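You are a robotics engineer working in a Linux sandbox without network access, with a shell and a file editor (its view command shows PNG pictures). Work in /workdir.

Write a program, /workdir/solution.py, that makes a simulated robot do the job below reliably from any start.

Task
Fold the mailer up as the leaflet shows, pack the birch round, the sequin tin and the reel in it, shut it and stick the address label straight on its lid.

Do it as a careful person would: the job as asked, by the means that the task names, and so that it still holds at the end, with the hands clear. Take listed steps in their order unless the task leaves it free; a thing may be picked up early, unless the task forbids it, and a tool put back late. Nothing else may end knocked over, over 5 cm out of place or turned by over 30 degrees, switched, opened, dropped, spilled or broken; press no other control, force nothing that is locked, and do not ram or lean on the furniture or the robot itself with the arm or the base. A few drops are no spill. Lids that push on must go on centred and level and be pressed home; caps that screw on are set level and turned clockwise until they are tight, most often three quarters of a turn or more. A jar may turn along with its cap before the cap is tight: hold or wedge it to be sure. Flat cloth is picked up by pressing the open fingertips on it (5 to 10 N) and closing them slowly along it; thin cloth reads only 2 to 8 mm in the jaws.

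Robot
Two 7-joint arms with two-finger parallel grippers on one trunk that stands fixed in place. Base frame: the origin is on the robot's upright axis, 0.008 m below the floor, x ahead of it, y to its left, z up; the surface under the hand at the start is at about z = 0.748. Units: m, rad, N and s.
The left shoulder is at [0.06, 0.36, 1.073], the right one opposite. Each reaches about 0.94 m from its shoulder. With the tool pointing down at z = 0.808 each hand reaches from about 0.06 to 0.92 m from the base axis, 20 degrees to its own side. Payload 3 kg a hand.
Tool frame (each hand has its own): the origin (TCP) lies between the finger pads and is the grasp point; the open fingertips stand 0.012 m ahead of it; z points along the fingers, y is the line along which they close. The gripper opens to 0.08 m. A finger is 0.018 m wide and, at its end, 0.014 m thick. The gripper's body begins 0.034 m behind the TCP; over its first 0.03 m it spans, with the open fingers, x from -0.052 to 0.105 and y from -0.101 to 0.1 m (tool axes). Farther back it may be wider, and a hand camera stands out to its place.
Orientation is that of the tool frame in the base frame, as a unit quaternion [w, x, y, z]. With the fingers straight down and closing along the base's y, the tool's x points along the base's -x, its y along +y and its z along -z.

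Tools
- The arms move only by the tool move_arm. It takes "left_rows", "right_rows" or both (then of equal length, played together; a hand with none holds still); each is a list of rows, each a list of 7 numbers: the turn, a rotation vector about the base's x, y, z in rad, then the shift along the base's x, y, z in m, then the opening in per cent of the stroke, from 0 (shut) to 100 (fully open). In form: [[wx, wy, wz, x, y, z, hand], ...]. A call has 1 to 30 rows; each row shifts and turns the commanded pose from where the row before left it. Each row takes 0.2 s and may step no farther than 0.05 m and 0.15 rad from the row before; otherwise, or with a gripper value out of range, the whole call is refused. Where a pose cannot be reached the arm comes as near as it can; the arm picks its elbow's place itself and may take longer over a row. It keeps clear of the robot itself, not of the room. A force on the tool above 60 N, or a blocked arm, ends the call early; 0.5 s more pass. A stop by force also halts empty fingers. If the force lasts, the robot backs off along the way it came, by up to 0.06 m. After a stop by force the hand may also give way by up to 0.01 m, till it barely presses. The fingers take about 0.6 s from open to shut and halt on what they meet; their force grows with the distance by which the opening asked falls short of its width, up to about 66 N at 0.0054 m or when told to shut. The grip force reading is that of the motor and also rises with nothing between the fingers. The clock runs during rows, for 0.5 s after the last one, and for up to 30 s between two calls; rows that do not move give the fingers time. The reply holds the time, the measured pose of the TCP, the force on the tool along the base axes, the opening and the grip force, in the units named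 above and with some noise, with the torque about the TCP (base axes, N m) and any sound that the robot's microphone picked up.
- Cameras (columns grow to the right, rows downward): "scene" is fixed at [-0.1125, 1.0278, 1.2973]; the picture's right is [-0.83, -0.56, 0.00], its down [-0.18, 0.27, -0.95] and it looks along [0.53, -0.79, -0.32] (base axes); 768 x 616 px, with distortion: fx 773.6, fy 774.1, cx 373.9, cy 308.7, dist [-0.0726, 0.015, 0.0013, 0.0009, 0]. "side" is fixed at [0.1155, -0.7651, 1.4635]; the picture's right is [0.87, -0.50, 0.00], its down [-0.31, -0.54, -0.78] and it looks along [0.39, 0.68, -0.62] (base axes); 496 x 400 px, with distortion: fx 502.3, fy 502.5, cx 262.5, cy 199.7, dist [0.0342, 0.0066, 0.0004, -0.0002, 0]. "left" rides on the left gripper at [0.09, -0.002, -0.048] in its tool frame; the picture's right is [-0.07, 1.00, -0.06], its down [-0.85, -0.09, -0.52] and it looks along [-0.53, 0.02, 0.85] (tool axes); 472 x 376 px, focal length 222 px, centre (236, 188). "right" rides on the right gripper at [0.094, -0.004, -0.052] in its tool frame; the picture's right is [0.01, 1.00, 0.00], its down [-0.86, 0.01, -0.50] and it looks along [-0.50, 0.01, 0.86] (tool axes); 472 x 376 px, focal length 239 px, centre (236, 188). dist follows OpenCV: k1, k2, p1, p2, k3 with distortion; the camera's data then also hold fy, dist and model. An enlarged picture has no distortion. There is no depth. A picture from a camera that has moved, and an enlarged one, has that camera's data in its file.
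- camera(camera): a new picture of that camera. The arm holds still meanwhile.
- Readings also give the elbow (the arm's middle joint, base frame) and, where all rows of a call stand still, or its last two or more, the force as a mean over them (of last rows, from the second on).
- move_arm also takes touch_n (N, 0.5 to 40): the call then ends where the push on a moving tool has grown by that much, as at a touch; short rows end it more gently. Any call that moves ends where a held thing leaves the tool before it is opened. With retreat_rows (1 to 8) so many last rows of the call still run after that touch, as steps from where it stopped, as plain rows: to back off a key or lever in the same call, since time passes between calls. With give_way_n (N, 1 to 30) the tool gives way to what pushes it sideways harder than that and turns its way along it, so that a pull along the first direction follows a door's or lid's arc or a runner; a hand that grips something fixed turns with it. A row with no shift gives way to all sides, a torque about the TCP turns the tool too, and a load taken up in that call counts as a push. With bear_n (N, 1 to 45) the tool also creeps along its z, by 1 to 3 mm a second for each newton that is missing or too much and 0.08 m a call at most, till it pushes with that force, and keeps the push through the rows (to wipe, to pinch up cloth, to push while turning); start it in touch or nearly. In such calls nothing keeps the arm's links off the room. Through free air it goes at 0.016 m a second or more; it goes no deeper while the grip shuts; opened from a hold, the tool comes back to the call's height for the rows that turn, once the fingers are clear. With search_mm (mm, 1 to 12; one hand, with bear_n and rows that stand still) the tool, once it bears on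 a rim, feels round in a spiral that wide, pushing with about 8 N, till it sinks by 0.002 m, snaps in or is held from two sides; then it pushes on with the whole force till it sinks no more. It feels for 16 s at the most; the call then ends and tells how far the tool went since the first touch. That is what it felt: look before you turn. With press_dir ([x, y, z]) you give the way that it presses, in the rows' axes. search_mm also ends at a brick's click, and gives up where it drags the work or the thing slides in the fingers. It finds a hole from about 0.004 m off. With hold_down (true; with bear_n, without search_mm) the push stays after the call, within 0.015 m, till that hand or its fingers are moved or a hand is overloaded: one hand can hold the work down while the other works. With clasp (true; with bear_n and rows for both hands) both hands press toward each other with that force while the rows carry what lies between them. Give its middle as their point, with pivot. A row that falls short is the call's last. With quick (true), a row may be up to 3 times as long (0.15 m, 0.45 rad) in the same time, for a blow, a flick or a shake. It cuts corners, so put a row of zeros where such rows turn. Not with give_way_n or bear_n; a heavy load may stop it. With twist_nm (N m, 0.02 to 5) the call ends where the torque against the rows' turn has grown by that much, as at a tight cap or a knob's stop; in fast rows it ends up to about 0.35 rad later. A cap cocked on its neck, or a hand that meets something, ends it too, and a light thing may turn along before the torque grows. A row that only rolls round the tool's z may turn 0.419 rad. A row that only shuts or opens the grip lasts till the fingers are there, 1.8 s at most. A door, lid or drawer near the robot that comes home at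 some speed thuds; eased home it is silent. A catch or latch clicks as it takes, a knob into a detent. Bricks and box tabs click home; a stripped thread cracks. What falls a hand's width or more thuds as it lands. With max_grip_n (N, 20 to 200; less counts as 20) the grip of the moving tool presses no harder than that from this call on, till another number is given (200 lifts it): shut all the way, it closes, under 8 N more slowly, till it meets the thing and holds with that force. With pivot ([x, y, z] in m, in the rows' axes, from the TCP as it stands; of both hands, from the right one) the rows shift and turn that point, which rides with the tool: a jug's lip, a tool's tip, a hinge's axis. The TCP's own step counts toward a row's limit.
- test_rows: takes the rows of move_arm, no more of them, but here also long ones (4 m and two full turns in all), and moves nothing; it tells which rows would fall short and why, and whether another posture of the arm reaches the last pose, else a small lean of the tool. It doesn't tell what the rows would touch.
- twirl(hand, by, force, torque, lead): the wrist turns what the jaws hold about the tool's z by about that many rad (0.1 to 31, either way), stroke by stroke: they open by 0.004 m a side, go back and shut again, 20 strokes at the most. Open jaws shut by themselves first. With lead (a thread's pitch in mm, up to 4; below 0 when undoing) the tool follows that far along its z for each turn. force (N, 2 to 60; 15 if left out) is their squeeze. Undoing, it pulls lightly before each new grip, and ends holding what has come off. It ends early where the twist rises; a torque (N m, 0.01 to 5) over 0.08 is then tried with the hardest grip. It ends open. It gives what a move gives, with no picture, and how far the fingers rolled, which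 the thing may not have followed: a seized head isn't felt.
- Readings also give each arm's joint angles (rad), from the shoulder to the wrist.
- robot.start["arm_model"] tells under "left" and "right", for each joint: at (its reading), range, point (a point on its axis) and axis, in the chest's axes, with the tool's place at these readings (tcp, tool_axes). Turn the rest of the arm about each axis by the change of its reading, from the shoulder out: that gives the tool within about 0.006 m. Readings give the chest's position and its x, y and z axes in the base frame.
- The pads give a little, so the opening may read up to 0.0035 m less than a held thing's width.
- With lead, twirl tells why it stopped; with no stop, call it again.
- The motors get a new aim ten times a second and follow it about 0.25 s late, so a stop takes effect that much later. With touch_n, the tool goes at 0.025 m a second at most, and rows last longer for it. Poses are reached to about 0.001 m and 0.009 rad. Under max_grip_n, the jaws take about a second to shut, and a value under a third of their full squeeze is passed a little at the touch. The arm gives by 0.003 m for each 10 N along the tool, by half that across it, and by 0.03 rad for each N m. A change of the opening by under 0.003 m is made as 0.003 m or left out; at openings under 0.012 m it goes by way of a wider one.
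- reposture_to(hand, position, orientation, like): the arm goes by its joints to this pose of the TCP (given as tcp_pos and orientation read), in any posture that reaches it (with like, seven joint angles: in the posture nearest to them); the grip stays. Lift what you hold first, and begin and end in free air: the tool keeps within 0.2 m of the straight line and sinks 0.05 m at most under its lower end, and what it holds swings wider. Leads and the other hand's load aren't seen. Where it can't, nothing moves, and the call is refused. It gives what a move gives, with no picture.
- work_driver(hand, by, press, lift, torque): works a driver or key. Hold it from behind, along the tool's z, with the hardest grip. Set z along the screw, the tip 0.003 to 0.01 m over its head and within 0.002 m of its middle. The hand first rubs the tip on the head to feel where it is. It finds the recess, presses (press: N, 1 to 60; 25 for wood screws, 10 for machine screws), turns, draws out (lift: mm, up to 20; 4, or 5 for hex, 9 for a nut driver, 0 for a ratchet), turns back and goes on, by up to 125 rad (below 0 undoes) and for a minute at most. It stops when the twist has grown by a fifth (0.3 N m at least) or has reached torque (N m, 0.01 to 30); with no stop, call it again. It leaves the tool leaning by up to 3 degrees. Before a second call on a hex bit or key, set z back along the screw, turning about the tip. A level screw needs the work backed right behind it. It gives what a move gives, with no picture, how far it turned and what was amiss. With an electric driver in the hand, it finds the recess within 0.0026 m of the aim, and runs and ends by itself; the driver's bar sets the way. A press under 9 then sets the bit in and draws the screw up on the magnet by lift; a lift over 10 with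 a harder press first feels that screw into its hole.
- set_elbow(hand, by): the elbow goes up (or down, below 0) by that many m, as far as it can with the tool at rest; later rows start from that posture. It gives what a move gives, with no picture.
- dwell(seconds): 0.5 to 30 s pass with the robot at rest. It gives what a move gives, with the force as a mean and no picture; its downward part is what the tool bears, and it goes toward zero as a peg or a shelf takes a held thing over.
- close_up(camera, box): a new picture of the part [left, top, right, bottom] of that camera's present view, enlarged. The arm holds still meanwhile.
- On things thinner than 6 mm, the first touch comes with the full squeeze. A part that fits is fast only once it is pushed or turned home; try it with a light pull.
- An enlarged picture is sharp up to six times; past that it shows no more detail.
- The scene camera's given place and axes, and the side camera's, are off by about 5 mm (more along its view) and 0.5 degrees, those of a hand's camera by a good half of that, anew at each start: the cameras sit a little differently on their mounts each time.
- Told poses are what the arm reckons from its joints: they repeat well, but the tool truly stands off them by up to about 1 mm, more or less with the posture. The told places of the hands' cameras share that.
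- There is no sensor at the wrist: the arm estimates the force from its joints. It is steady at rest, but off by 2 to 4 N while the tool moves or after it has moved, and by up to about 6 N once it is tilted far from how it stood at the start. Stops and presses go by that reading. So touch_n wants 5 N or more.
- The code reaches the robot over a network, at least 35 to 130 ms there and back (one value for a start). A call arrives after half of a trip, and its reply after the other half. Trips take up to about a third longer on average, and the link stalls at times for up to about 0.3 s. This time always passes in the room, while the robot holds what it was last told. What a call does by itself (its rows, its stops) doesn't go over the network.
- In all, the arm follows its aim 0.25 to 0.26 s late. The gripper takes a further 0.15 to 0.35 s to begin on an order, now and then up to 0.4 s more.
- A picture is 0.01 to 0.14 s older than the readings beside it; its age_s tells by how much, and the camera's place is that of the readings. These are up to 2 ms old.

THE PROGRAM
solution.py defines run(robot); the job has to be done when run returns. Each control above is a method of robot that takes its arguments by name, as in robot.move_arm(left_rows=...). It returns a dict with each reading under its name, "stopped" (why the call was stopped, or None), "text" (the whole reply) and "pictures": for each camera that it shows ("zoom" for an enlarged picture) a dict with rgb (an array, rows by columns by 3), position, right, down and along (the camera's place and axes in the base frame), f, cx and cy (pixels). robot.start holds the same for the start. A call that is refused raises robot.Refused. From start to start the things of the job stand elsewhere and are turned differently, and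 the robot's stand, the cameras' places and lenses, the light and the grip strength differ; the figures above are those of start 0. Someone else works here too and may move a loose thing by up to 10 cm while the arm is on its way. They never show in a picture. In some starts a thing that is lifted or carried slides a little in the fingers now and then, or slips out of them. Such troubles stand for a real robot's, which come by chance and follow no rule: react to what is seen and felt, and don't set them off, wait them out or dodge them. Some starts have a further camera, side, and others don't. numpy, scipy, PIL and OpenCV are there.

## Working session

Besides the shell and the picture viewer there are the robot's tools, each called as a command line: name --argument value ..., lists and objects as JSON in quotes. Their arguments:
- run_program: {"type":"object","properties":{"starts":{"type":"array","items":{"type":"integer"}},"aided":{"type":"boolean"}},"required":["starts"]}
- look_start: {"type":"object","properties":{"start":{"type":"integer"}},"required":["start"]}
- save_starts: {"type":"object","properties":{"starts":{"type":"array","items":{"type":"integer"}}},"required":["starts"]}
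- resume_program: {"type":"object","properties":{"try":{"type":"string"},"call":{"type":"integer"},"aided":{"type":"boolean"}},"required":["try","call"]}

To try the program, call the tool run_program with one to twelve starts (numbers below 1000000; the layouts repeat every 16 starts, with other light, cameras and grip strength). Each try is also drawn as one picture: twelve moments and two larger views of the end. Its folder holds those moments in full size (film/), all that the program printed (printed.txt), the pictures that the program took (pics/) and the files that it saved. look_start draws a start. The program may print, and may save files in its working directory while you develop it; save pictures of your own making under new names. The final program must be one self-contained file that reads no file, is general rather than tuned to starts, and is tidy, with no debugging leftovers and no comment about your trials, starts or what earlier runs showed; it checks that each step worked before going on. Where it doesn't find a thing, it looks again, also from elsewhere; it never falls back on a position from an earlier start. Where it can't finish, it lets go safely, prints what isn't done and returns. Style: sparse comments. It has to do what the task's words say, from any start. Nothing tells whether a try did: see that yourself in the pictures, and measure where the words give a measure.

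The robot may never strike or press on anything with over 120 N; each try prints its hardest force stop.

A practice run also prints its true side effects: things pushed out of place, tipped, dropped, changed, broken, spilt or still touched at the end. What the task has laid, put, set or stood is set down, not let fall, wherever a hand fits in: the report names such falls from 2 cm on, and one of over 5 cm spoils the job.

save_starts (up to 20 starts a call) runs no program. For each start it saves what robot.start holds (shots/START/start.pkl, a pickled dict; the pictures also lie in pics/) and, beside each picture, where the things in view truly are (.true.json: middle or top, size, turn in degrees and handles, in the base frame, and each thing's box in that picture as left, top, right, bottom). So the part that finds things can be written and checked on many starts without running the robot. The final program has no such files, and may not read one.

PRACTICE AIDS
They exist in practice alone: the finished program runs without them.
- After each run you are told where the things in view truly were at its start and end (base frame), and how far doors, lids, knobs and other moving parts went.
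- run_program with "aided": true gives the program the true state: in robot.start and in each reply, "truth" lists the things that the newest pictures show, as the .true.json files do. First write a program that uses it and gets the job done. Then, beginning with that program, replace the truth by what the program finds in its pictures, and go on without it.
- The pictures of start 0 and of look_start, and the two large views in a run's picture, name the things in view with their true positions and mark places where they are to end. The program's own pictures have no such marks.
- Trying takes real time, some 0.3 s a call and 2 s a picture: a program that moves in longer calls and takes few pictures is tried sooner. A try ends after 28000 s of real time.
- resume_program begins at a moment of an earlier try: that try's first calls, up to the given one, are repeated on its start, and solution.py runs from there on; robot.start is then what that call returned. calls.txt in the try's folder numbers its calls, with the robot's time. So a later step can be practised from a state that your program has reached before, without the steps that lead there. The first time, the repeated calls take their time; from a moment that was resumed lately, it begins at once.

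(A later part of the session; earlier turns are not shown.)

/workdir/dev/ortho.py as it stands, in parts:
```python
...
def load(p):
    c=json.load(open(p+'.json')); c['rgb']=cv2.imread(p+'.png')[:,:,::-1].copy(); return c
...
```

```bash
cd /workdir; cat dev/kin.py dev/ortho.py dev/mk.sh dev/last.sh dev/mont.py dev/lay.py dev/lay2.py; python3 -c "
import json
for t in json.load(open('shots/10/pics/000_scene.true.json')) if True else []: print(t)
" | head -40
```

```text
import pickle,numpy as np
from scipy.spatial.transform import Rotation as Rot
_d=pickle.load(open('/workdir/shots/0/start.pkl','rb')); AM=_d['arm_model']; CH=np.array([0,0,1.073])
def rot(axis, deg): return Rot.from_rotvec(np.radians(deg) * np.eye(3)["xyz".index(axis)]).as_matrix()
def rv(a,t):
    K=np.array([[0,-a[2],a[1]],[a[2],0,-a[0]],[-a[1],a[0],0]]); return np.eye(3)+np.sin(t)*K+(1-np.cos(t))*K@K
def fk(h,q):
    m=AM[h]; R=np.eye(3); t=np.zeros(3); A=[];Pn=[]
    for a,p,q0,qi in zip(m['axis'],m['point'],m['at'],q):
        a=np.array(a)/np.linalg.norm(a);p=np.array(p); A.append(R@a);Pn.append(R@p+t)
        r=rv(a,qi-q0); t=t+R@(p-r@p); R=R@r
    p=R@m['tcp']+t; A=np.array(A)
    J=np.vstack([np.cross(A,p-np.array(Pn)).T,A.T])
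    return p+CH,R@np.array(m['tool_axes']).T,J,np.array(Pn)+CH
def ik(h,p,R,q,it=60):
    lo,hi=np.array(AM[h]['range']).T; q=np.array(q,float)
    for i in range(it):
        a,B,J,_=fk(h,q); e=np.r_[p-a,0.2*Rot.from_matrix(R@B.T).as_rotvec()]; J=J*np.r_[1,1,1,.2,.2,.2][:,None]
        if np.linalg.norm(e)<2e-4: break
        free=np.ones(7)
        for k in range(3):
            Jf=J*free; d=Jf.T@np.linalg.solve(Jf@Jf.T+1e-4*np.eye(6),e)
            bad=((q+d<lo)|(q+d>hi))&(free>0)
            if not bad.any(): break
            free[bad]=0
        q=np.clip(q+d*min(1,0.2/(np.abs(d).max()+1e-9)),lo,hi)
    return q,np.linalg.norm(e)
D0=np.array([[0,-1,0],[-1,0,0],[0,0,-1.]])
def pose(M,x,y,z,yaw=0,rx=0,ry=0):
    F=rot('z',M[2]); R=F@rot('x',rx)@rot('y',ry)@rot('z',yaw)@D0
    return np.array([M[0],M[1],.742])+F@np.array([x,y,z])/1e3-R[:,2]*.012,R
def best(h,p,R,n=14):
    lo,hi=np.array(AM[h]['range']).T; out=[]; rng=np.random.default_rng(0)
    for i in range(n):
        q0=np.array([0,.4,0,2.1,0,.9,-.8])+rng.uniform(-1,1,7)*[.6,.2,.6,.3,2,.5,2.6]
        q,e=ik(h,p,R,q0)
        if e>1e-3: continue
        W=np.array([.3,1,1,.5,.3,.3,.3]); ref=np.array([0,.3,0,1.9,0,1.2,-.8])
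        for k in range(25):
            J=fk(h,q)[2]; nv=np.linalg.svd(J)[2][-1]
            g=W*(q-ref)+20*(np.maximum(0,q-hi+.35)-np.maximum(0,lo+.35-q))
            q2,e2=ik(h,p,R,np.clip(q-nv*np.clip(.15*(g@nv),-.15,.15),lo,hi),8)
            if e2>1e-3: break
            q=q2
        out.append((float(W@(q-ref)**2+20*np.sum(np.maximum(0,.35-np.minimum(q-lo,hi-q))**2)),q))
    out.sort(key=lambda a:a[0]); return out
import json,numpy as np,cv2
def load(p):
    c=json.load(open(p+'.json')); c['rgb']=cv2.imread(p+'.png')[:,:,::-1].copy(); return c
def proj(c,P):
    d=P-np.array(c['position']); z=d@np.array(c['along']); x=d@np.array(c['right'])/z; y=d@np.array(c['down'])/z
    if 'dist' in c:
        k1,k2,p1,p2,k3=c['dist']; r=x*x+y*y; k=1+k1*r+k2*r*r+k3*r**3
        x,y=x*k+2*p1*x*y+p2*(r+2*x*x),y*k+p1*(r+2*y*y)+2*p2*x*y
    return np.stack([c['cx']+c['f']*x,c['cy']+c.get('fy',c['f'])*y],-1)
def ortho(c,o,ex,ey,xr,yr,res):
    X,Y=np.meshgrid(np.arange(xr[0],xr[1],res),np.arange(yr[1],yr[0],-res))
    P=np.array(o)+X[...,None]*np.array(ex)+Y[...,None]*np.array(ey)
    uv=proj(c,P).astype(np.float32)-0.5
    im=cv2.remap(c['rgb'],uv[...,0],uv[...,1],cv2.INTER_CUBIC)
    h,w=c['rgb'].shape[:2]
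    return im,(uv[...,0]>1)&(uv[...,0]<w-2)&(uv[...,1]>1)&(uv[...,1]<h-2)
#!/bin/bash
cd /workdir; cat dev/lib0.py - > solution.py
#!/bin/bash
# prints the newest try's log and makes a montage of its last N zooms
cd /workdir; D=$(ls -d runs/* | sort -V | tail -1); echo $D; sed -E "s/ (${4:-XX})=-?[0-9]+//g" $D/log.txt; tail -1 $D/calls.txt
F=$(ls $D/pics/*.png | grep -v /000_ | grep -E "${3:-zoom}" | tail -${1:-2}); N=${1:-2}; [ $N -gt 4 ] && N=4; [ -n "$F" ] && python3 dev/mont.py v/a.png $N ${2:-500} 0 $F; date
import sys
from PIL import Image, ImageDraw
# mont.py out cols width rot files...
out,cols,w,rot=sys.argv[1],int(sys.argv[2]),int(sys.argv[3]),int(sys.argv[4])
ims=[]
for f in sys.argv[5:]:
    im=Image.open(f).convert('RGB').rotate(rot,expand=True)
    im=im.resize((w,int(im.height*w/im.width)),Image.LANCZOS)
    ImageDraw.Draw(im).text((3,3),f.split('/')[-1],fill=(255,255,0))
    ims.append(im)
h=max(i.height for i in ims)
M=Image.new('RGB',(w*cols,h*((len(ims)+cols-1)//cols)))
for i,im in enumerate(ims): M.paste(im,(i%cols*w,i//cols*h))
M.save(out)
import sys; sys.path.insert(0,'dev')
from ortho import *
import glob,os
def truth(s):
    T={}
    for f in glob.glob(f'shots/{s}/pics/*.true.json'):
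        for t in json.load(open(f))['things']: T[t['name']]=t
    return T
if __name__=='__main__':
    tiles=[]
    for s in [i for i in range(16) if i!=8]:
        T=truth(s); z=T['mailer']['foot_top_z'][0]; res=.004
        acc=None
        for cam in ('scene','side','left','right'):
            p=f'shots/{s}/pics/000_{cam}'
            if not os.path.exists(p+'.png'): continue
            c=load(p); im,ok=ortho(c,[0,0,z],[0,-1,0],[1,0,0],(-.76,.76),(0.1,1.1),res)
            if acc is None: acc=im.copy()
            acc[ok]=im[ok]
        acc=np.clip(255*(acc/255.)**.7,0,255).astype(np.uint8)
        for n in ('label feeder','leaflet','goods board','address label','birch round','sequin tin','reel'):
            if n not in T: continue
            t=T[n]; a=np.radians(t['yaw']); R=np.array([[np.cos(a),-np.sin(a)],[np.sin(a),np.cos(a)]])
            q=(np.array([[1,1],[1,-1],[-1,-1],[-1,1]])*t['size'][:2]/2)@R.T+t['centre'][:2]
            cv2.polylines(acc,[np.c_[(.76-q[:,1])/res,(1.1-q[:,0])/res].astype(np.int32)],True,(0,255,255))
        for k in (.3,.5,.7): acc[int((1.1-k)/res),::6]=255
        acc[::6,190]=255
        cv2.putText(acc,str(s),(5,20),0,.7,(255,255,0),2); tiles.append(acc[:250,:380])
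    tiles.append(tiles[0]*0)
    cv2.imwrite('v/a.png',np.vstack([np.hstack(tiles[i:i+4]) for i in range(0,16,4)])[:,:,::-1])
import sys; sys.path.insert(0,'dev')
from lay import *
import cv2
tiles=[]
for s in [i for i in range(16) if i!=8]:
    T=truth(s); z=T['mailer']['foot_top_z'][0]; res=.004; acc=None
    for cam in ('scene','side','left','right'):
        p=f'shots/{s}/pics/000_{cam}'
        if not os.path.exists(p+'.png'): continue
        c=load(p); im,ok=ortho(c,[0,0,z],[0,-1,0],[1,0,0],(-.76,.76),(0.1,1.1),res)
        if acc is None: acc=im.copy()
        acc[ok]=im[ok]
    acc=np.ascontiguousarray(np.clip(255*(acc/255.)**.7,0,255).astype(np.uint8))
    px=lambda p:(int((.76-p[1])/res),int((1.1-p[0])/res))
    names=[]
    for n,t in T.items():
        if n.startswith('mailer') or 'size' not in t or 'centre' not in t: continue
        a=np.radians(t.get('yaw',0)); R=np.array([[np.cos(a),-np.sin(a)],[np.sin(a),np.cos(a)]])
        P=[px(np.array(t['centre'][:2])+R@(np.array(t['size'][:2])*k/2)) for k in ([1,1],[1,-1],[-1,-1],[-1,1])]
        cv2.polylines(acc,[np.array(P)],True,(0,255,0),1); names.append(n)
    for v in (.3,.5,.7,.9): cv2.line(acc,px((v,.76)),px((v,.72)),(255,255,0))
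    cv2.putText(acc,str(s),(20,20),0,.6,(255,255,0),2); tiles.append(acc)
    print(s,[(n,T[n]['centre'],T[n]['size']) for n in names if n not in('reel','sequin tin','birch round','address label','label feeder','goods board')])
tiles.append(tiles[0]*0)
im=np.vstack([np.hstack(tiles[i:i+4]) for i in range(0,16,4)])
from PIL import Image; Image.fromarray(im).save('v/b.png')
time_s
things
```

```bash
cd /workdir; for r in 035 036 037 045 046 048 049 050 051; do d=$(ls -d runs/${r}* | head -1); echo "#### $d"; cut -c1-170 $d/log.txt; done | head -190
```

```text
#### runs/035_start10
    d -0.2 z0 0.2 [ -0.6 -15.2   5. ]
6 flick l[ -71.2 -126.2   43.2] F[-3.  -8.   2.7] w0.0 M[-1  2  1] -87 t0 FW=38
7 rel l[ -69.7 -148.     3. ] F[ 0.1 -0.7  0.8] w0.0 M[-1  2  1] -87 t0 FW=18
8 90 l[-69.5 -76.1  59.6] F[ 2.7 -3.7  1.5] w0.0 M[-1  2  1] -87 t0 FW=88
10 top l[-69.  -20.1  26.8] F[ 1.3 -4.1  9.5] w0.0 M[-1  2  1] -87 t0 FW=153 LFE=-51 RFE=-51
11 off l[-69.4 -97.2 110. ] F[0.2 1.  1.4] w0.0 M[-1  2  1] -87 t0 FW=90 LFE=-26 RFE=-26
16 90 l[-110.1  -28.4   50.8] F[ -2.2 -18.   15.6] w0.0 M[0 1 4] -88 t2 FW=131 LFE=10 LIW=1 LOW=-7 LWT=5 RBE=2 RLW=2 ROW=2
18 top l[-69.7 -23.9  42.8] F[-0.5 -2.5  2.6] w0.0 M[0 1 1] -88 t0 FW=139 LFE=-12 LWT=1 RBE=1 RLW=1 ROW=1
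19 off l[-125.1  -26.8  120.1] F[-0.4 -0.1  0.3] w0.0 M[0 1 1] -88 t0 LFE=2 LIW=1 LWT=1 RBE=1 RLW=1 ROW=1
23 grab l[-40.8 -59.6  34.7] F[ 1.1 -0.8  1.6] w2.8 M[-1  2  1] -87 t0 FW=90 LFE=2 LWT=1 RBE=1 RFE=-26 RLW=1 ROW=1
24 carried l[ -71.  -175.4   34.8] F[ 1.8 -1.   1.7] w2.8 M[ -30 -114    1] -87 t0 FW=90 LFE=2 LIW=1 LWT=1 RFE=-26 RLW=1
    d -0.4 z0 0.3 [ 0.2 11.6  1.5]
32 flick l[-52.3 310.2  40.8] F[-3.3  6.5  2.1] w0.0 M[ 1 -1  1] -86 t0 FW=90 RBE=1 RLW=1 TF=39
33 rel l[-49.5 330.4   2.7] F[ 1.5 -0.3  2.4] w0.0 M[ 1 -1  1] -86 t0 FW=90 RBE=1 RLW=1 TF=19
34 90 l[-49.5 265.6  51.2] F[1.4 2.  0. ] w0.0 M[ 1 -1  1] -86 t0 FW=90 L=1 RBE=1 RLW=1 TF=87
36 top l[-49.4 223.7  32. ] F[-0.3  0.   3.4] w0.0 M[ 1 -1  1] -86 t0 RBE=1 RLW=1 TF=143
37 off l[-50.  292.1 109.8] F[ 0.6 -0.1  0.8] w0.0 M[ 1 -1  1] -86 t0 FW=90 RBE=1 RLW=1 TF=85
    d 1.1 z0 0.2 [-14.5  -1.1   4.5]
42 flick l[-145.9  203.3   39.5] F[-7.6  1.2  4.9] w0.0 M[1 0 1] -87 t0 LLW=41 RBE=1 RLW=1 TF=85
43 rel l[-166.4  202.1    2.9] F[-0.5 -1.   1.2] w0.0 M[1 0 1] -87 t0 LLW=20 RBE=1 RLW=1 TF=85
44 90 l[-98.6 202.1  49.7] F[-0.5 -1.6  1.4] w0.0 M[1 0 1] -87 t0 LLW=90 RBE=1 RLW=1 TF=85
46 top l[-53.3 202.5  18.9] F[ 1.4 -1.1  2.9] w0.0 M[1 0 1] -87 t0 LLW=156 RBE=1 RLW=1 TF=84
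47 off l[-120.3  201.5  109.5] F[ 1.8 -1.   0.3] w0.0 M[1 0 1] -87 t0 LLW=93 RBE=1 RLW=1 TF=84
    d -0.2 z0 0.3 [-14.8  -2.1   4.7]
51 flick l[-150.5   88.5   37.5] F[-9.4 -2.2  7.9] w0.0 M[1 0 1] -87 t0 LBE=40 LIW=1 LLW=93 LWT=1 RBE=1 RLW=1
52 rel l[-170.2   88.5    2.3] F[ 1.5 -1.5  1. ] w0.0 M[1 0 1] -87 t0 LBE=20 LIW=1 LLW=93 LWT=1 RBE=1 RLW=1
53 90 l[-105.5   88.4   46.3] F[-0.6 -1.2  0.3] w0.0 M[1 0 1] -87 t0 LBE=90 LLW=93 LWT=1 RBE=1 RLW=1
55 top l[-67.2  88.8  25.2] F[ 1.1 -1.1  2.3] w0.0 M[1 0 1] -87 t0 LBE=145 LLW=93 LWT=1 RBE=1 RLW=1
56 off l[-130.5   88.   109.9] F[ 0.8 -0.9  0.3] w0.0 M[1 0 1] -87 t0 LBE=86 LLW=93 LWT=1 RBE=1 RLW=1
    d -0.5 z0 0.5 [-18.9  -0.7   4. ]
60 flick l[-222.2    0.4   51.8] F[-2.3 -0.4  0.9] w0.0 M[2 0 1] -86 t0 LFE=2 LIW=46 LWT=12 RBE=1 RLW=1
61 rel l[-256.8    0.6    2.4] F[0.  0.1 1.3] w0.0 M[2 0 1] -86 t0 LFE=2 LIW=22 LWT=1 RBE=1 RLW=1
62 90 l[-187.4    0.7   55.9] F[-0.  -0.3  2.4] w0.0 M[2 0 1] -86 t0 LBE=86 LFE=2 LIW=74 LOW=2 LWT=12 RBE=1 RLW=1
64 top l[-185.3    0.8   55.7] F[-0.3 -0.2  1.6] w0.0 M[2 0 1] -86 t0 LBE=86 LFE=2 LIW=77 LOW=2 LWT=12 RBE=1 RLW=1
65 off l[-239.    -0.1  109.2] F[-0.6  0.5  0.6] w0.0 M[2 0 1] -86 t0 LFE=2 LIW=44 LOW=1 LWT=0 RBE=1 RLW=1
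    d 0.6 z0 0.0 [15.5 -0.3  1.3]
74 flick r[145.  202.4  38.4] F[ 6.3 -1.7  2. ] w0.0 M[0 0 1] -86 t0 FW=89 LBE=86 LLW=93 LOW=1 LWT=0 RBE=1 RLW=42 TF=84
75 rel r[165.2 202.    3.2] F[ 0.3 -0.8  0.4] w0.0 M[0 0 1] -86 t0 LBE=86 LLW=93 LOW=1 LWT=0 RBE=1 RLW=20 TF=84
76 90 r[ 98.8 201.9  49.4] F[ 1.2  1.2 -0.8] w0.0 M[0 0 1] -86 t0 FW=89 LBE=86 LLW=93 LOW=1 LWT=0 RBE=1 RLW=89 TF=84
78 top r[ 53.1 202.2  19. ] F[-1.3  2.6  1.7] w0.0 M[0 0 1] -86 t0 FW=89 LBE=86 LLW=93 LOW=1 LWT=0 RBE=1 RLW=156 TF=84
79 off r[119.7 202.  109.7] F[-1.3  1.5 -2.7] w0.0 M[0 0 1] -86 t0 FW=89 LBE=86 LLW=93 LOW=1 LWT=0 RBE=1 RLW=93 TF=84
    d 0.1 z0 0.1 [17.4 -2.7  0.9]
83 flick r[150.3  88.2  36.5] F[ 7.5 -3.2  3. ] w0.0 M[0 0 1] -86 t0 LBE=86 LLW=93 RBE=42 RLW=93 TF=84
84 rel r[170.5  88.    2.4] F[-1.8 -0.2 -1.4] w0.0 M[0 0 1] -86 t0 LBE=86 LLW=93 RBE=20 RLW=93 TF=84
85 90 r[105.8  88.2  46.4] F[-0.1  0.  -0.9] w0.0 M[0 0 1] -86 t0 LBE=86 LLW=93 RBE=89 RLW=93 TF=84
87 top r[67.8 88.1 24.6] F[-0.7  0.5 -0.8] w0.0 M[0 0 1] -86 t0 LBE=86 LLW=93 LOW=1 RBE=146 RLW=93 TF=84
88 off r[131.4  88.4 109.9] F[-0.4 -0.3 -1. ] w0.0 M[0 0 1] -86 t0 LBE=86 LLW=93 LOW=1 RBE=86 RLW=93 TF=84
   STOP stopped in row 13 (right hand): the force on the tool passed its limit at 74 N (the readings are from after the stop); the commanded pose is now the m
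91 90 r[124.4 -32.7  49. ] F[-0.3 -4.6  5.9] w0.0 M[0 3 6] -86 t2 BW=-1 FW=126 LBE=86 LLW=93 L=1 RFE=15 RIW=1 ROW=-9 RWT=6 TF=84
93 top r[ 67.8 -23.8  40.6] F[0.5 0.5 0.1] w0.0 M[-17  23   2] -85 t0 FW=121 LBE=86 LLW=93 RBE=86 RFE=4 RLW=93 ROW=-1 RWT=1
94 off r[124.1 -27.3 119. ] F[-0.2  1.5 -1.7] w0.0 M[-8 36  1] -80 t0 LBE=86 LLW=92 RBE=86 RFE=3 RLW=93 TF=84
98 grab l[-49.3 -61.9  35.2] F[ 1.1 -0.9  1.5] w2.8 M[0 0 1] -80 t0 FW=90 LBE=86 LFE=-1 LIW=43 LWT=1 RFE=3 RIW=1 RWT=1
#### runs/036_start10
4 grab r[ 60.  -61.4  35. ] F[-0.   1.  -0.4] w2.8 M[0 0 1] -86 t0 FW=90 LBE=86 LIW=44 LWT=0 RBE=86 RFE=-26
5 carried r[59.3 19.2 35. ] F[-0.9  0.1 -0.6] w2.8 M[-1 80  1] -86 t0 FW=90 LFE=2 LIW=44 LWT=0 RBE=86 RFE=-26
8 90 l[-110.4  -18.9   42.5] F[-1.6 -0.7  2.1] w0.0 M[1 0 1] -86 t0 FW=90 LBE=86 LFE=95 LIW=44 LOW=0 LWT=0 RBE=86 RFE=-26
10 top l[-71.  -22.5  42. ] F[-8.2  1.4  0.7] w0.0 M[1 0 3] -86 t1 FW=90 LBE=86 LFE=141 LIW=44 LOW=0 LWT=0 RFE=-26 ROW=1
11 off l[-125.5  -26.9  120.2] F[ 0.5 -1.7  1.7] w0.0 M[0 0 1] -86 t0 FW=90 LBE=86 LFE=84 LIW=44 LOW=0 LWT=0 RBE=86 RFE=-26 ROW=1
16 grab l[-60.6 -60.8  35.3] F[ 0.6 -1.3  1.6] w2.8 M[1 1 1] -86 t0 FW=90 LBE=86 LFE=84 LIW=44 LOW=0 LWT=0 RFE=-26
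18 90 r[108.2 -19.9  41.2] F[0.1 0.3 0.1] w0.0 M[-1  2  1] -85 t0 FW=90 LFE=84 LIW=44 LOW=0 LWT=0 RBE=86 RFE=102 ROW=0
20 top r[ 70.7 -23.1  40.6] F[ 7.4  4.7 -1.6] w0.0 M[0 1 3] -86 t1 FW=89 LFE=84 LOW=1 LWT=0 RBE=86 RFE=145 ROW=0
21 off r[124.5 -27.  118.8] F[ 0.9 -0.6 -1.8] w0.0 M[1 1 1] -86 t0 FW=90 LBE=86 LFE=84 LIW=44 LOW=1 LWT=0 RFE=86
23 wing r[ 86.3 164.4  31.8] F[ 1.2 -0.6 -1.1] w2.8 M[0 0 1] -86 t0 FW=90 LFE=84 LIW=44 LOW=1 LWT=0 RBE=86 RLW=90 TF=84
24 (10, 3) r[ 86.8 162.   45.2] F[-0.7  1.4 -2.8] w2.8 M[0 0 4] -86 t3 BW=2 FW=92 LFE=84 LIW=44 LWT=0 L=-1 RBE=86 RLW=90 TF=84
25 (30, 8) r[ 88.1 153.2  70. ] F[ 2.5  6.8 -6.2] w2.8 M[ 1 -1  7] -86 t4 BW=13 FW=92 LFE=84 LIW=44 LOW=1 LWT=0 L=-7 RBE=86 RLW=89 TF=84
26 (60, 12) r[ 88.2 125.2  97.5] F[ 3.6  7.9 -5. ] w2.8 M[ 1 -2  7] -87 t4 BW=34 FW=92 LBE=86 LFE=84 LOW=1 LWT=0 L=-11 RBE=86 RLW=89 TF=84
27 (91, 15) r[ 88.   88.  110.5] F[3.5 9.8 0.4] w2.8 M[ 0 -3  1] -87 t0 BW=72 FW=91 LBE=86 LFE=84 LOW=1 LWT=0 L=-41 RBE=86 RLW=90 TF=84
29 (91, 29) r[ 86.8  76.5 113.2] F[-0.   3.7 -0.8] w2.8 M[ 0 -3  2] -86 t1 BW=74 FW=92 LBE=86 LFE=84 LOW=1 LWT=0 L=-30 RBE=86 RLW=90 TF=84
30 pressed r[ 86.8  77.8 111.3] F[ 3.  7. 14.] w2.8 M[ 0 -3  1] -86 t0 BW=72 FW=91 LBE=86 LFE=84 LOW=1 LWT=0 L=-27 RBE=86 RLW=90 TF=84
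33 free r[ 86.7  77.9 111. ] F[ 4.   8.1 13.6] w2.8 M[ 0 -3  1] -86 t0 BW=71 LIW=43 LWT=0 L=-26 RBE=86 RFE=86 RLW=90 TF=84
37 22 90 l[-182.1  -11.4   84.4] F[-2.1 -0.6  0.4] w0.0 M[ 0 -1  1] -86 t0 BW=71 LBE=86 LFE=84 LIW=67 LOW=18 LWT=7 L=-26 RBE=86 RLW=90 TF=84
38 88 150 l[-68.9 -11.  102.8] F[-0.3 -0.9  2.4] w0.0 M[ 0 -1  1] -86 t0 BW=71 FW=88 LBE=86 LFE=84 LLW=93 LOW=22 L=-25 RBE=86 RLW=90 TF=84
39 90 180 l[-57.4 -10.6  77.5] F[ 0.5 -0.5  1.8] w0.0 M[ 0 -1  1] -86 t0 BW=71 FW=88 LBE=86 LFE=84 LOW=22 L=-25 RBE=86 RLW=90 TF=84
40 open l[-83.4 -10.2  83.9] F[ 1.8 -0.6  1. ] w52.4 M[ 0 -1  1] -86 t0 FW=88 LBE=86 LFE=84 LIW=44 LLW=93 LOW=22 L=-25 RBE=86 RLW=90
41 205 l[-81.5 -11.2  60.9] F[1.5 0.4 2.1] w43.2 M[ 0 -1  1] -86 t0 BW=71 FW=88 LBE=86 LFE=84 LIW=44 LOW=22 L=-25 RBE=86 RLW=90
42 225 l[-84.4 -10.9  48.8] F[ 0.3 -0.1  2.1] w36.4 M[ 0 -1  1] -86 t0 BW=70 FW=88 LBE=86 LFE=84 LIW=44 LOW=22 L=-25 RBE=86 RLW=90
43 245 l[-89.4 -10.7  39.7] F[ 0.7 -0.8  2. ] w27.2 M[ 0 -1  1] -86 t0 BW=70 FW=88 LBE=86 LFE=84 LIW=44 LOW=22 L=-25 RBE=86 RLW=90
44 260 l[-93.6 -10.7  35.9] F[ 0.5 -0.7  1.7] w18.4 M[ 0 -1  1] -86 t0 FW=88 LBE=86 LFE=84 LIW=44 LOW=22 L=-25 RBE=86 RLW=90 TF=84
45 pinch l[-95.8 -10.2  33.5] F[1.8 0.2 4.6] w2.8 M[ 0 -1  1] -86 t0 FW=89 LBE=86 LFE=90 LIW=42 LOW=22 L=-24 RBE=86 RLW=90 TF=84
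46 end l[-95.8 -10.2  33.5] F[1.8 0.2 4.6] w2.8 r[ 86.7  80.4 110.5] F[ 2.2  7.5 12.7] w2.8 M[ 0 -1  1] -86 t0 FW=89 LBE=86 LFE=90 LIW=42 LOW=22 L=-24 RBE=86 RLW=90 TF=84
#### runs/037_start10
3 palm r[ 86.9 169.1  25. ] F[-1.2 -1.4  0.2] w12.8 M[0 0 1] -86 t0 FW=90 LFE=84 LIW=44 LOW=1 LWT=0 RBE=86 RLW=93 TF=84
4 wing r[ 86.9 169.2  25. ] F[-1.4 -1.2  0. ] w2.8 M[0 0 1] -86 t0 FW=90 LFE=84 LIW=44 LOW=1 LWT=0 RBE=86 RLW=90 TF=84
5 (12, 15) r[ 86.7 161.3  49. ] F[ 0.4  2.4 -2.1] w2.8 M[0 0 4] -86 t3 BW=6 FW=92 LFE=84 LIW=44 LWT=0 L=6 RBE=86 RLW=90 TF=84
6 (32, 30) r[ 88.3 144.4  78. ] F[ 1.5  6.8 -2.3] w2.8 M[ 0 -2  5] -87 t3 BW=22 FW=92 LBE=86 LFE=84 LOW=0 LWT=0 L=2 RBE=86 RLW=89 TF=84
7 (60, 35) r[ 88.8 117.5 104. ] F[ 2.7 10.  -2.2] w2.8 M[ 1 -3  5] -87 t2 BW=51 FW=92 LBE=86 LFE=84 LOW=1 LWT=0 L=-21 RBE=86 RLW=89 TF=84
8 (80, 30) r[ 88.8  99.  110.8] F[ 1.3  7.5 -1.1] w2.8 M[ 1 -3  3] -87 t2 BW=72 FW=92 LBE=86 LFE=84 LOW=1 LWT=0 L=-46 RBE=86 RLW=90 TF=84
9 (91, 10) r[ 87.6  97.2 101.9] F[ 2.7  6.  -1. ] w2.8 M[ 0 -3  3] -87 t1 BW=85 FW=92 LBE=86 LFE=84 LWT=0 L=-79 RBE=86 RLW=90 TF=84
11 (91, 28) r[ 87.3  85.2 110.4] F[ 0.8  2.9 -0.5] w2.8 M[ 0 -2  2] -86 t1 BW=87 FW=92 LBE=86 LFE=84 LWT=0 L=-63 RBE=86 RLW=89 TF=84
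12 pressed r[ 87.5  83.4 108.2] F[ 3.4  3.  15. ] w2.8 M[ 0 -2  1] -86 t0 BW=90 FW=91 LBE=86 LFE=84 LWT=0 L=-65 RBE=86 RLW=90 TF=84
15 free r[ 87.3  83.4 108.1] F[ 3.1  2.8 15.3] w2.8 M[ 0 -2  1] -86 t0 BW=90 LIW=44 LWT=0 L=-66 RBE=86 RFE=86 RLW=90 TF=84
19 22 90 l[-182.5  -12.2   84.5] F[-1.1 -0.8  1.4] w0.0 M[ 0 -1  1] -86 t0 BW=90 LBE=86 LFE=84 LIW=68 LOW=17 LWT=7 L=-66 RBE=86 RLW=90 TF=84
20 55 132 l[-122.8  -12.1   98.6] F[-0.6 -1.2  1.9] w0.0 M[ 0 -2  1] -86 t0 LBE=86 LFE=85 LIW=82 LLW=93 LOW=43 LWT=10 L=-66 RBE=86 RLW=90 TF=84
21 90 180 l[-61.3 -11.6  77. ] F[ 0.5 -1.6  3.8] w0.0 M[ 0 -2  1] -86 t0 BW=90 FW=88 LBE=89 LFE=88 LIW=93 LOW=77 LWT=10 L=-66 RBE=86 RLW=90
22 open l[-87.3 -11.7  83.1] F[-0.1  0.5  2.2] w51.6 M[ 0 -2  1] -86 t0 LBE=88 LFE=88 LIW=93 LLW=93 LOW=71 LWT=9 L=-66 RBE=86 RLW=90 TF=84
23 205 l[-83.  -11.9  71.5] F[-10.5  -6.8  34.4] w44.0 M[ 0 -2  1] -86 t0 FW=88 LBE=88 LFE=94 LIW=105 LOW=69 LWT=11 L=-66 RBE=86 RLW=90 TF=84
#### runs/045_start10
3 free l[-97.1 -12.7 115.7] F[ 1.2 -0.3  2.1] w20.8 r[ 87.5  83.6 189.9] F[-2.3 -0.  -1.1] w29.6 M[0 1 1] -86 t0 FW=88 LBE=90 LFE=90 LIW=90 LLW=93 LOW=90 LWT=89 L=-47 RLW
8 grab l[-62.1 -61.3  37.7] F[ 2.5 -0.2  3.1] w2.8 M[0 1 1] -86 t0 BW=90 FW=89 LBE=90 LFE=90 LIW=90 LLW=93 LOW=90 LWT=89 RFE=86 RLW=89
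9 carried l[-142.4  -61.5   38. ] F[ 1.5 -1.2  2.9] w2.8 M[-80   1   1] -86 t0 BW=90 FW=90 LBE=90 LFE=90 LIW=90 LLW=93 LOW=90 LWT=89 RBE=86 RFE=86
    d -2.5 z0 0.0 [11.1  0.9 -2.3]
13 flick r[222.8   0.8  53.8] F[7.2 1.5 4.5] w0.0 M[-4 -1  2] -85 t0 FW=90 LBE=90 LFE=90 LIW=90 LOW=90 LWT=89 RFE=86 RIW=43 RWT=10
14 rel r[255.1   0.1   2.5] F[ 0.5 -0.5 -0.4] w0.0 M[0 0 1] -86 t0 BW=90 FW=90 LBE=90 LFE=90 LIW=90 LOW=90 LWT=89 RIW=20
15 90 r[186.5  -0.1  56.2] F[ 3.2  0.9 -1.7] w0.0 M[-1  0  1] -85 t0 FW=90 LBE=90 LFE=90 LIW=90 LOW=90 LWT=89 RFE=86 RIW=75 ROW=6 RWT=13
17 top r[184.5   0.2  55.3] F[ 2.   1.1 -1.5] w0.0 M[-1  0  1] -85 t0 FW=90 LBE=90 LFE=90 LIW=90 LOW=90 LWT=89 RFE=86 RIW=78 ROW=5 RWT=12
18 off r[238.2   0.5 109.8] F[-0.8  1.2 -1.8] w0.0 M[0 0 1] -86 t0 BW=90 FW=90 LBE=90 LFE=90 LIW=90 LOW=90 LWT=89 RIW=44 ROW=1 RWT=1
21 75 160 r[ 84.  -11.7  93.3] F[ 1.8 -0.   0.5] w0.0 M[-1  0  1] -85 t0 FW=90 LFE=90 LIW=91 LOW=90 LWT=89 RBE=88 RFE=88 RIW=81 ROW=69 RWT=10
22 rel r[202.8 -11.4  67.8] F[-1.1  1.4 -1. ] w0.0 M[0 0 1] -86 t0 FW=90 LBE=90 LFE=90 LIW=91 LOW=90 LWT=89 RFE=86 RIW=46 ROW=35 RWT=1
23 55 r[142.9 -11.2  83.4] F[ 1.3  0.4 -1.8] w0.0 M[0 0 1] -86 t0 FW=90 LFE=90 LIW=91 LOW=90 LWT=89 RBE=86 RFE=87 RIW=53 ROW=58 RWT=3
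24 91 r[ 85.8 -11.8  83.6] F[1.2 0.7 0. ] w0.0 M[-1  0  1] -85 t0 FW=90 LFE=90 LIW=91 LOW=90 LWT=89 RBE=90 RFE=90 RIW=63 ROW=90 RWT=7
25 open r[102.5 -11.3  78.7] F[ 0.2 -0.5  1.4] w36.0 M[-1  0  1] -85 t0 FW=90 LFE=90 LIW=91 LOW=90 LWT=89 RBE=89 RFE=89 RIW=71 ROW=85 RWT=7
26 down r[89.4 -9.7 41.9] F[-6.6 -2.2 15.8] w18.8 M[0 0 1] -85 t0 FW=90 LFE=90 LIW=91 LOW=90 LWT=89 RBE=90 RFE=90 RIW=138 ROW=90 RWT=20
27 pinch r[93.1 -9.6 38.7] F[-6.   0.   9.3] w11.2 M[0 0 1] -85 t0 FW=90 LFE=90 LIW=91 LOW=90 LWT=89 RBE=90 RFE=90 RIW=129 ROW=90 RWT=44
28 out r[100.1 -11.8  33.3] F[-8.3 -2.6  1.2] w18.8 M[2 0 1] -86 t0 FW=90 LFE=90 LIW=91 LOW=90 LWT=89 RBE=90 RFE=90 RIW=125 ROW=90 RWT=51
29 pressed r[100.1 -10.5  27.6] F[-2.8 -9.1 36. ] w18.0 M[2 0 1] -86 t0 FW=90 LFE=90 LIW=91 LOW=90 LWT=89 RBE=90 RFE=90 RIW=108 ROW=90 RWT=70
30 off r[ 95.4 -11.2 108.5] F[-1.   1.  -1.7] w18.0 M[0 0 1] -86 t0 FW=90 LFE=90 LIW=91 LOW=90 LWT=89 RBE=86 RFE=87 RIW=76 ROW=51 RWT=36
32 end l[-62.3 -62.   37.7] F[ 1.9 -0.9  1.1] w2.8 r[ 95.4 -11.2 108.5] F[-1.   1.  -1.7] w18.0 M[0 0 1] -86 t0 FW=90 LFE=90 LIW=91 LOW=90 LWT=89 RBE=86 RFE=87 RIW=76 ROW
#### runs/046_start10
3 75 160 r[ 84.5 -12.2  93.2] F[ 1.5 -0.7  1.6] w0.0 M[-1  0  1] -85 t0 FW=90 LFE=90 LIW=91 LOW=90 LWT=89 RBE=88 RFE=88 RIW=81 ROW=69 RWT=10
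4 rel r[202.2 -12.1  68.5] F[-1.5  1.2 -0.7] w0.0 M[-1  0  1] -86 t0 FW=90 LBE=90 LFE=90 LIW=91 LOW=90 LWT=89 RFE=86 RIW=46 ROW=34 RWT=1
5 55 r[142.9 -12.   83.5] F[ 1.6  0.3 -1.7] w0.0 M[0 0 1] -86 t0 FW=90 LFE=90 LIW=91 LOW=90 LWT=89 RBE=86 RFE=87 RIW=53 ROW=58 RWT=3
6 91 r[ 85.9 -11.9  84.3] F[0.8 0.8 0.1] w0.0 M[-1  0  1] -85 t0 FW=90 LFE=90 LIW=91 LOW=90 LWT=89 RBE=90 RFE=90 RIW=62 ROW=90 RWT=6
7 open r[102.3 -11.9  79.1] F[0.1 0.8 0.2] w36.0 M[-1  0  1] -85 t0 FW=90 LFE=90 LIW=91 LOW=90 LWT=89 RBE=89 RFE=89 RIW=69 ROW=86 RWT=6
8 down r[ 90.  -10.1  40.6] F[-5.5 -1.  13. ] w17.2 M[0 0 1] -85 t0 FW=90 LFE=90 LIW=91 LOW=90 LWT=89 RBE=90 RFE=90 RIW=135 ROW=90 RWT=27
9 pinch r[ 94.4 -10.2  36.9] F[-2.9  2.1  3.7] w8.8 M[0 0 1] -85 t0 FW=90 LFE=90 LIW=91 LOW=90 LWT=89 RBE=90 RFE=90 RIW=125 ROW=90 RWT=53
10 out r[101.9 -13.1  33. ] F[-9.9 -0.8 -1.4] w18.4 M[3 0 2] -86 t0 FW=90 LFE=90 LIW=91 LOW=90 LWT=89 RBE=90 RFE=90 RIW=124 ROW=90 RWT=54
   >> ['heard: click, click']
11 pressed r[101.9 -11.7  26.2] F[-8.2 -6.6 31.3] w17.6 M[3 0 2] -86 t0 FW=90 LFE=90 LIW=91 LOW=90 LWT=89 RBE=90 RFE=90 RIW=98 ROW=90 RWT=83
12 off r[ 95.1 -12.3 109.5] F[-1.3 -0.1 -2.5] w20.8 M[0 0 1] -86 t0 FW=90 LFE=90 LIW=91 LOW=90 LWT=89 RBE=90 RFE=90 RIW=97 ROW=90 RWT=83
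17 end l[-200.6   -0.1  200.6] F[ 1.1 -0.1  0.4] w0.0 r[200.1  -0.9 199.1] F[-0.2  1.1 -2.8] w0.0 M[0 0 1] -86 t0 LIW=91 LLW=93 LOW=90 LWT=89 RBE=90 RFE=90 RIW=97 RLW=93 
19 end l[-200.6   -0.1  200.6] F[ 1.1 -0.1  0.4] w0.0 r[200.1  -0.9 199.1] F[-0.2  1.1 -2.8] w0.0 M[0 0 1] -86 t0 LBE=90 LIW=91 LLW=93 LOW=90 LWT=89 RBE=90 RFE=90 RIW=97 
#### runs/048_start10
4 grip l[-294.9   32.4   14.9] F[-0.4 -0.4  2. ] w52.0 M[0 0 1] -86 t0 BW=89 FW=90 LBE=90 LFE=90 LIW=91 LLW=93 LOW=90 LWT=89
6 down l[-41.9 -19.4  14.5] F[ 0.1 -0.2  2.8] w52.0 M[0 0 1] -86 t0 BW=89 FW=90 LBE=90 LFE=90 LIW=91 LOW=90 LWT=89 RFE=90 RIW=97 ROW=90
8 up l[-42.2 -30.2 114.3] F[ 0.7 -1.3  1.5] w60.8 M[0 0 1] -86 t0 BW=89 FW=90 LBE=90 LFE=90 LIW=91 LLW=93 LOW=90 LWT=89 L=-47 RWT=83
11 grip l[-258.1  104.9   15.4] F[ 0.2 -1.2  2.5] w46.0 M[0 0 1] -86 t0 BW=89 LBE=90 LFE=90 LIW=91 LLW=93 LOW=90 LWT=89 L=-47
13 down l[ 44.7 -23.9  14.2] F[-1.  -0.9  1.5] w46.0 M[0 0 1] -86 t0 BW=89 FW=90 LFE=90 LIW=91 LOW=90 RBE=90 RFE=90 RIW=97 ROW=90 RWT=83
15 up l[ 46.1 -31.6 115.2] F[0.7 1.  1.3] w54.8 M[0 0 1] -86 t0 BW=89 FW=90 LWT=89 L=-47 RBE=90 RFE=90 RIW=97 RLW=93 ROW=90 RWT=83
18 grip l[-181.6  146.4   15.9] F[ 0.3 -0.2  1.2] w42.8 M[2 0 1] -87 t0 BW=90 LBE=90 LFE=90 LIW=91 LLW=93 LOW=90 LWT=89 L=-49
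20 down l[ 3.8 11.6 25.6] F[ 0.1 -1.8  2.3] w42.8 M[2 0 1] -87 t0 BW=90 FW=90 LBE=90 LIW=91 LOW=90 LWT=88 RBE=90 RIW=97 ROW=90 RWT=83
22 up l[  2.1 -30.2 114.2] F[ 0.5 -1.3  1.3] w51.6 M[2 0 1] -87 t0 BW=90 FW=90 LFE=90 LIW=91 LOW=90 LWT=88 RFE=90 RIW=97 ROW=90 RWT=83
27 held l[-150.1  -30.3  250.9] F[ 1.8 -0.3  1.9] w79.6 r[101.4   0.2  70.8] F[ 0.7 -1.2 14.2] w60.0 M[2 0 1] -87 t0 BW=90 FW=90 LLW=93 L=-48 RBE=90 RFE=90 RIW=97 RLW=93 
28 behind l[-20.6 133.8 149.3] F[ 1.1 -0.9  2.2] w79.6 M[2 0 1] -87 t0 BW=90 LLW=93 L=-48 RBE=90 RFE=90 RIW=97 RLW=93 ROW=90 RWT=83 TF=81
30 35 l[-22.8 -20.9 150.6] F[-13.9  -4.2  35.3] w80.0 M[-15 -47   6] -62 t3 BW=91 LLW=93 L=0 RBE=90 RFE=90 RIW=97 RLW=51 ROW=90 RWT=82 TF=100
   STOP stopped in row 3 (left hand): the force on the tool passed its limit at 72 N (the readings are from after the stop); the commanded pose is now the mea
32 51 l[-24.5 -13.6 150.3] F[-1.9  0.1  0.6] w72.8 M[-15 -47   2] -62 t1 BW=91 LLW=93 L=-4 RBE=90 RFE=90 RIW=97 RLW=50 ROW=90 RWT=82 TF=86
34 66 l[-13.7 -32.7 111.1] F[11.1 -1.6 45.3] w63.2 M[-18 -57  24] -68 t22 FW=90 LLW=93 L=63 RBE=90 RFE=90 RIW=97 RLW=-15 ROW=90 RWT=82 TF=104
   STOP stopped in row 14 (left hand): the force on the tool passed its limit at 70 N (the readings are from after the stop); the commanded pose is now the me
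35 84 l[-17.4 -44.3 112.8] F[0.3 0.6 5.4] w80.0 M[-20 -68  28] -72 t26 FW=83 LLW=92 L=66 RBE=90 RFE=90 RIW=102 RLW=-30 ROW=90 RWT=78 TF=87
36 90 l[-16.2 -45.7 113.5] F[ 1.  -2.   5.4] w79.6 M[-20 -68  28] -72 t26 FW=83 LLW=92 L=65 RBE=90 RFE=90 RIW=102 RLW=-30 ROW=90 RWT=78 TF=87
39 end l[-16.2 -45.4 232.7] F[ 1.5 -1.4  1. ] w80.0 r[100.9  -0.  166.8] F[-2.6  2.2 -1.3] w60.4 M[-15 -75   1] -63 t0 BW=88 LLW=92 L=23 RBE=90 RFE=90 RIW=102 RLW=-5 ROW=
#### runs/049_start10
5 held l[-149.4  -29.6  250.5] F[ 0.8 -0.6  1.5] w79.6 r[102.9   1.2  66.5] F[ 4.3  0.2 18.6] w60.4 M[0 0 1] -87 t0 BW=90 FW=90 LLW=93 L=-48 RBE=90 RFE=90 RIW=97 RLW=93 R
6 behind l[ -8.8 134.8 149.5] F[ 1.  -0.8  2.2] w79.6 M[0 0 1] -87 t0 BW=90 LLW=93 L=-48 RBE=90 RFE=90 RIW=97 RLW=93 ROW=90 RWT=83 TF=81
8 35 l[ -9.3 -22.5 140.5] F[0.4 0.7 2.2] w80.0 M[0 0 1] -87 t0 LLW=93 LWT=88 L=35 RBE=90 RFE=90 RIW=97 RLW=93 ROW=90 RWT=83 TF=85
10 51 l[ -9.1 -20.1 117.7] F[0.4 0.3 1.6] w45.2 M[0 0 1] -87 t0 FW=90 LLW=93 L=50 RBE=90 RFE=90 RIW=97 RLW=93 ROW=90 RWT=83 TF=112
12 66 l[ -8.4 -30.4  94.4] F[ 1.1 -1.1  2.9] w48.4 M[0 0 1] -87 t0 FW=90 LLW=93 L=65 RBE=90 RFE=90 RIW=97 RLW=93 ROW=90 RWT=83 TF=108
13 84 l[ -8.7 -55.3  81.4] F[-0.2 -1.3  3.5] w79.6 M[0 0 1] -87 t0 FW=90 LLW=93 L=82 RBE=90 RFE=90 RIW=97 RLW=93 ROW=90 RWT=83 TF=97
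14 90 l[ -8.3 -56.5  68.7] F[-1.3 -3.2  4.4] w79.6 M[0 0 1] -87 t0 FW=90 LFE=90 L=92 RBE=90 RFE=90 RIW=97 RLW=93 ROW=90 RWT=83 TF=88
17 end l[ -8.8 -55.8 188.2] F[1.3 0.3 1.8] w79.6 r[101.8   0.1 157.1] F[ 0.3  2.8 -3.6] w60.4 M[0 0 1] -87 t0 FW=90 LWT=88 L=92 RBE=90 RFE=90 RIW=97 RLW=93 ROW=90 RWT=82 
#### runs/050_start10
3 look [  0.3  -0.2 220.8] [0.1, 0.9, -0.9] 0.0404 [-0.246, -0.239, 0.176, 2.608, 0.059, 0.768, -1.408] [ 0.  0. 75.] -106.0 0 [0.816, 0.818]
4 tilt [ -0.6 -45.6 124.6] [0.2, -0.8, -1.1] 0.0504 [1.04, -0.278, -1.272, 2.813, -2.293, 0.33, 0.641] [ 0.  0. 75.] -106.0 0 [0.816, 0.818]
7 at [ -0.7 -31.5  80.5] [0.3, 0.7, -1.2] 0.0504 [1.644, -0.349, -1.876, 2.742, -2.431, 0.449, 0.737] [ 0.  0. 75.] -106.0 0 [0.816, 0.818]
   STOP stopped in row 14 (right hand): the held thing left the tool; the commanded pose is now the measured one
9 half [  0.3 -45.1  74.1] [-0.8, -1.2, 0.4] 0.014 [1.611, -0.37, -1.84, 2.793, -2.496, 0.524, 0.798] [ 0.  0. 76.] -106.0 0 [0.817, 0.82]
11 shut [  0.1 -49.   72.3] [2.7, -3.3, 24.9] 0.0088 [1.609, -0.375, -1.841, 2.8, -2.496, 0.525, 0.796] [ 0.  0. 76.] -106.0 0 [0.816, 0.819]
13 up1 [  0.1 -41.9  97.8] [7.0, -1.6, 1.2] 0.0008 [1.44, -0.241, -1.639, 2.777, -2.431, 0.38, 0.819] [ 0.5  5.4 89. ] -106.0 0 [0.817, 0.844]
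15 up2 [  0.9 -30.1 136.3] [1.2, 1.5, -0.8] 0.0 [0.967, -0.232, -1.201, 2.77, -2.244, 0.267, 0.614] [  1.1  10.7 108. ] -106.0 36 [0.817, 0.883]
17 up3 [  0.4 -20.5 216.7] [2.3, 0.1, -1.2] 0.0 [0.569, -0.517, -0.834, 2.871, -1.627, 0.351, -0.093] [  0.1   3.2 171. ] -106.0 63 [0.863, 0.963]
#### runs/051_start10
5 above [ 19.6  14.3 174.2] [2.2, 1.6, -0.9] 0.0 [1.07, 0.14, -0.288, 2.395, -1.213, 0.386, 0.26] [ 20.  38. 128.] -87.0 63 [0.82, 0.92] [0.438, 0.041, 0.743]
7 35 [ 19.6 -27.7 133.3] [2.4, 0.5, -0.2] 0.0 [1.255, 0.19, -0.353, 2.447, -1.653, 0.511, 0.81] [ 20.8  13.9 104. ] -87.0 35 [0.813, 0.88] [0.438, 0.041, 0.743]
9 7 [ 20.4 -43.2  89.5] [0.9, -4.8, 9.5] 0.0 [1.262, 0.297, -0.319, 2.433, -1.763, 0.529, 1.0] [21.3  4.9 81. ] -87.0 3 [0.811, 0.836] [0.438, 0.041, 0.743]
11 open [ 19.9 -27.7  98.8] [2.7, -0.1, -2.7] 0.04 [1.239, 0.291, -0.33, 2.412, -1.728, 0.504, 0.925] [20.4  7.9 80. ] -87.0 2 [0.812, 0.832] [0.442, 0.041, 0.743]
13 back [ 20.1 -45.5  98.7] [3.4, 1.2, -0.7] 0.04 [1.257, 0.265, -0.312, 2.447, -1.714, 0.531, 0.939] [20.3  4.9 70. ] -87.0 2 [0.811, 0.814] [0.442, 0.041, 0.743]
15 back [ 20.6 -75.6  99. ] [2.8, 0.2, -1.0] 0.04 [1.286, 0.225, -0.279, 2.505, -1.684, 0.574, 0.958] [20.3  4.9 70. ] -87.0 2 [0.811, 0.814] [0.442, 0.041, 0.743]
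17 up [ 20.7 -76.2 164.8] [3.7, 0.3, -1.4] 0.04 [1.276, 0.026, -0.265, 2.564, -1.52, 0.616, 0.721] [20.3  4.9 70. ] -87.0 2 [0.811, 0.814] [0.442, 0.041, 0.743]
```

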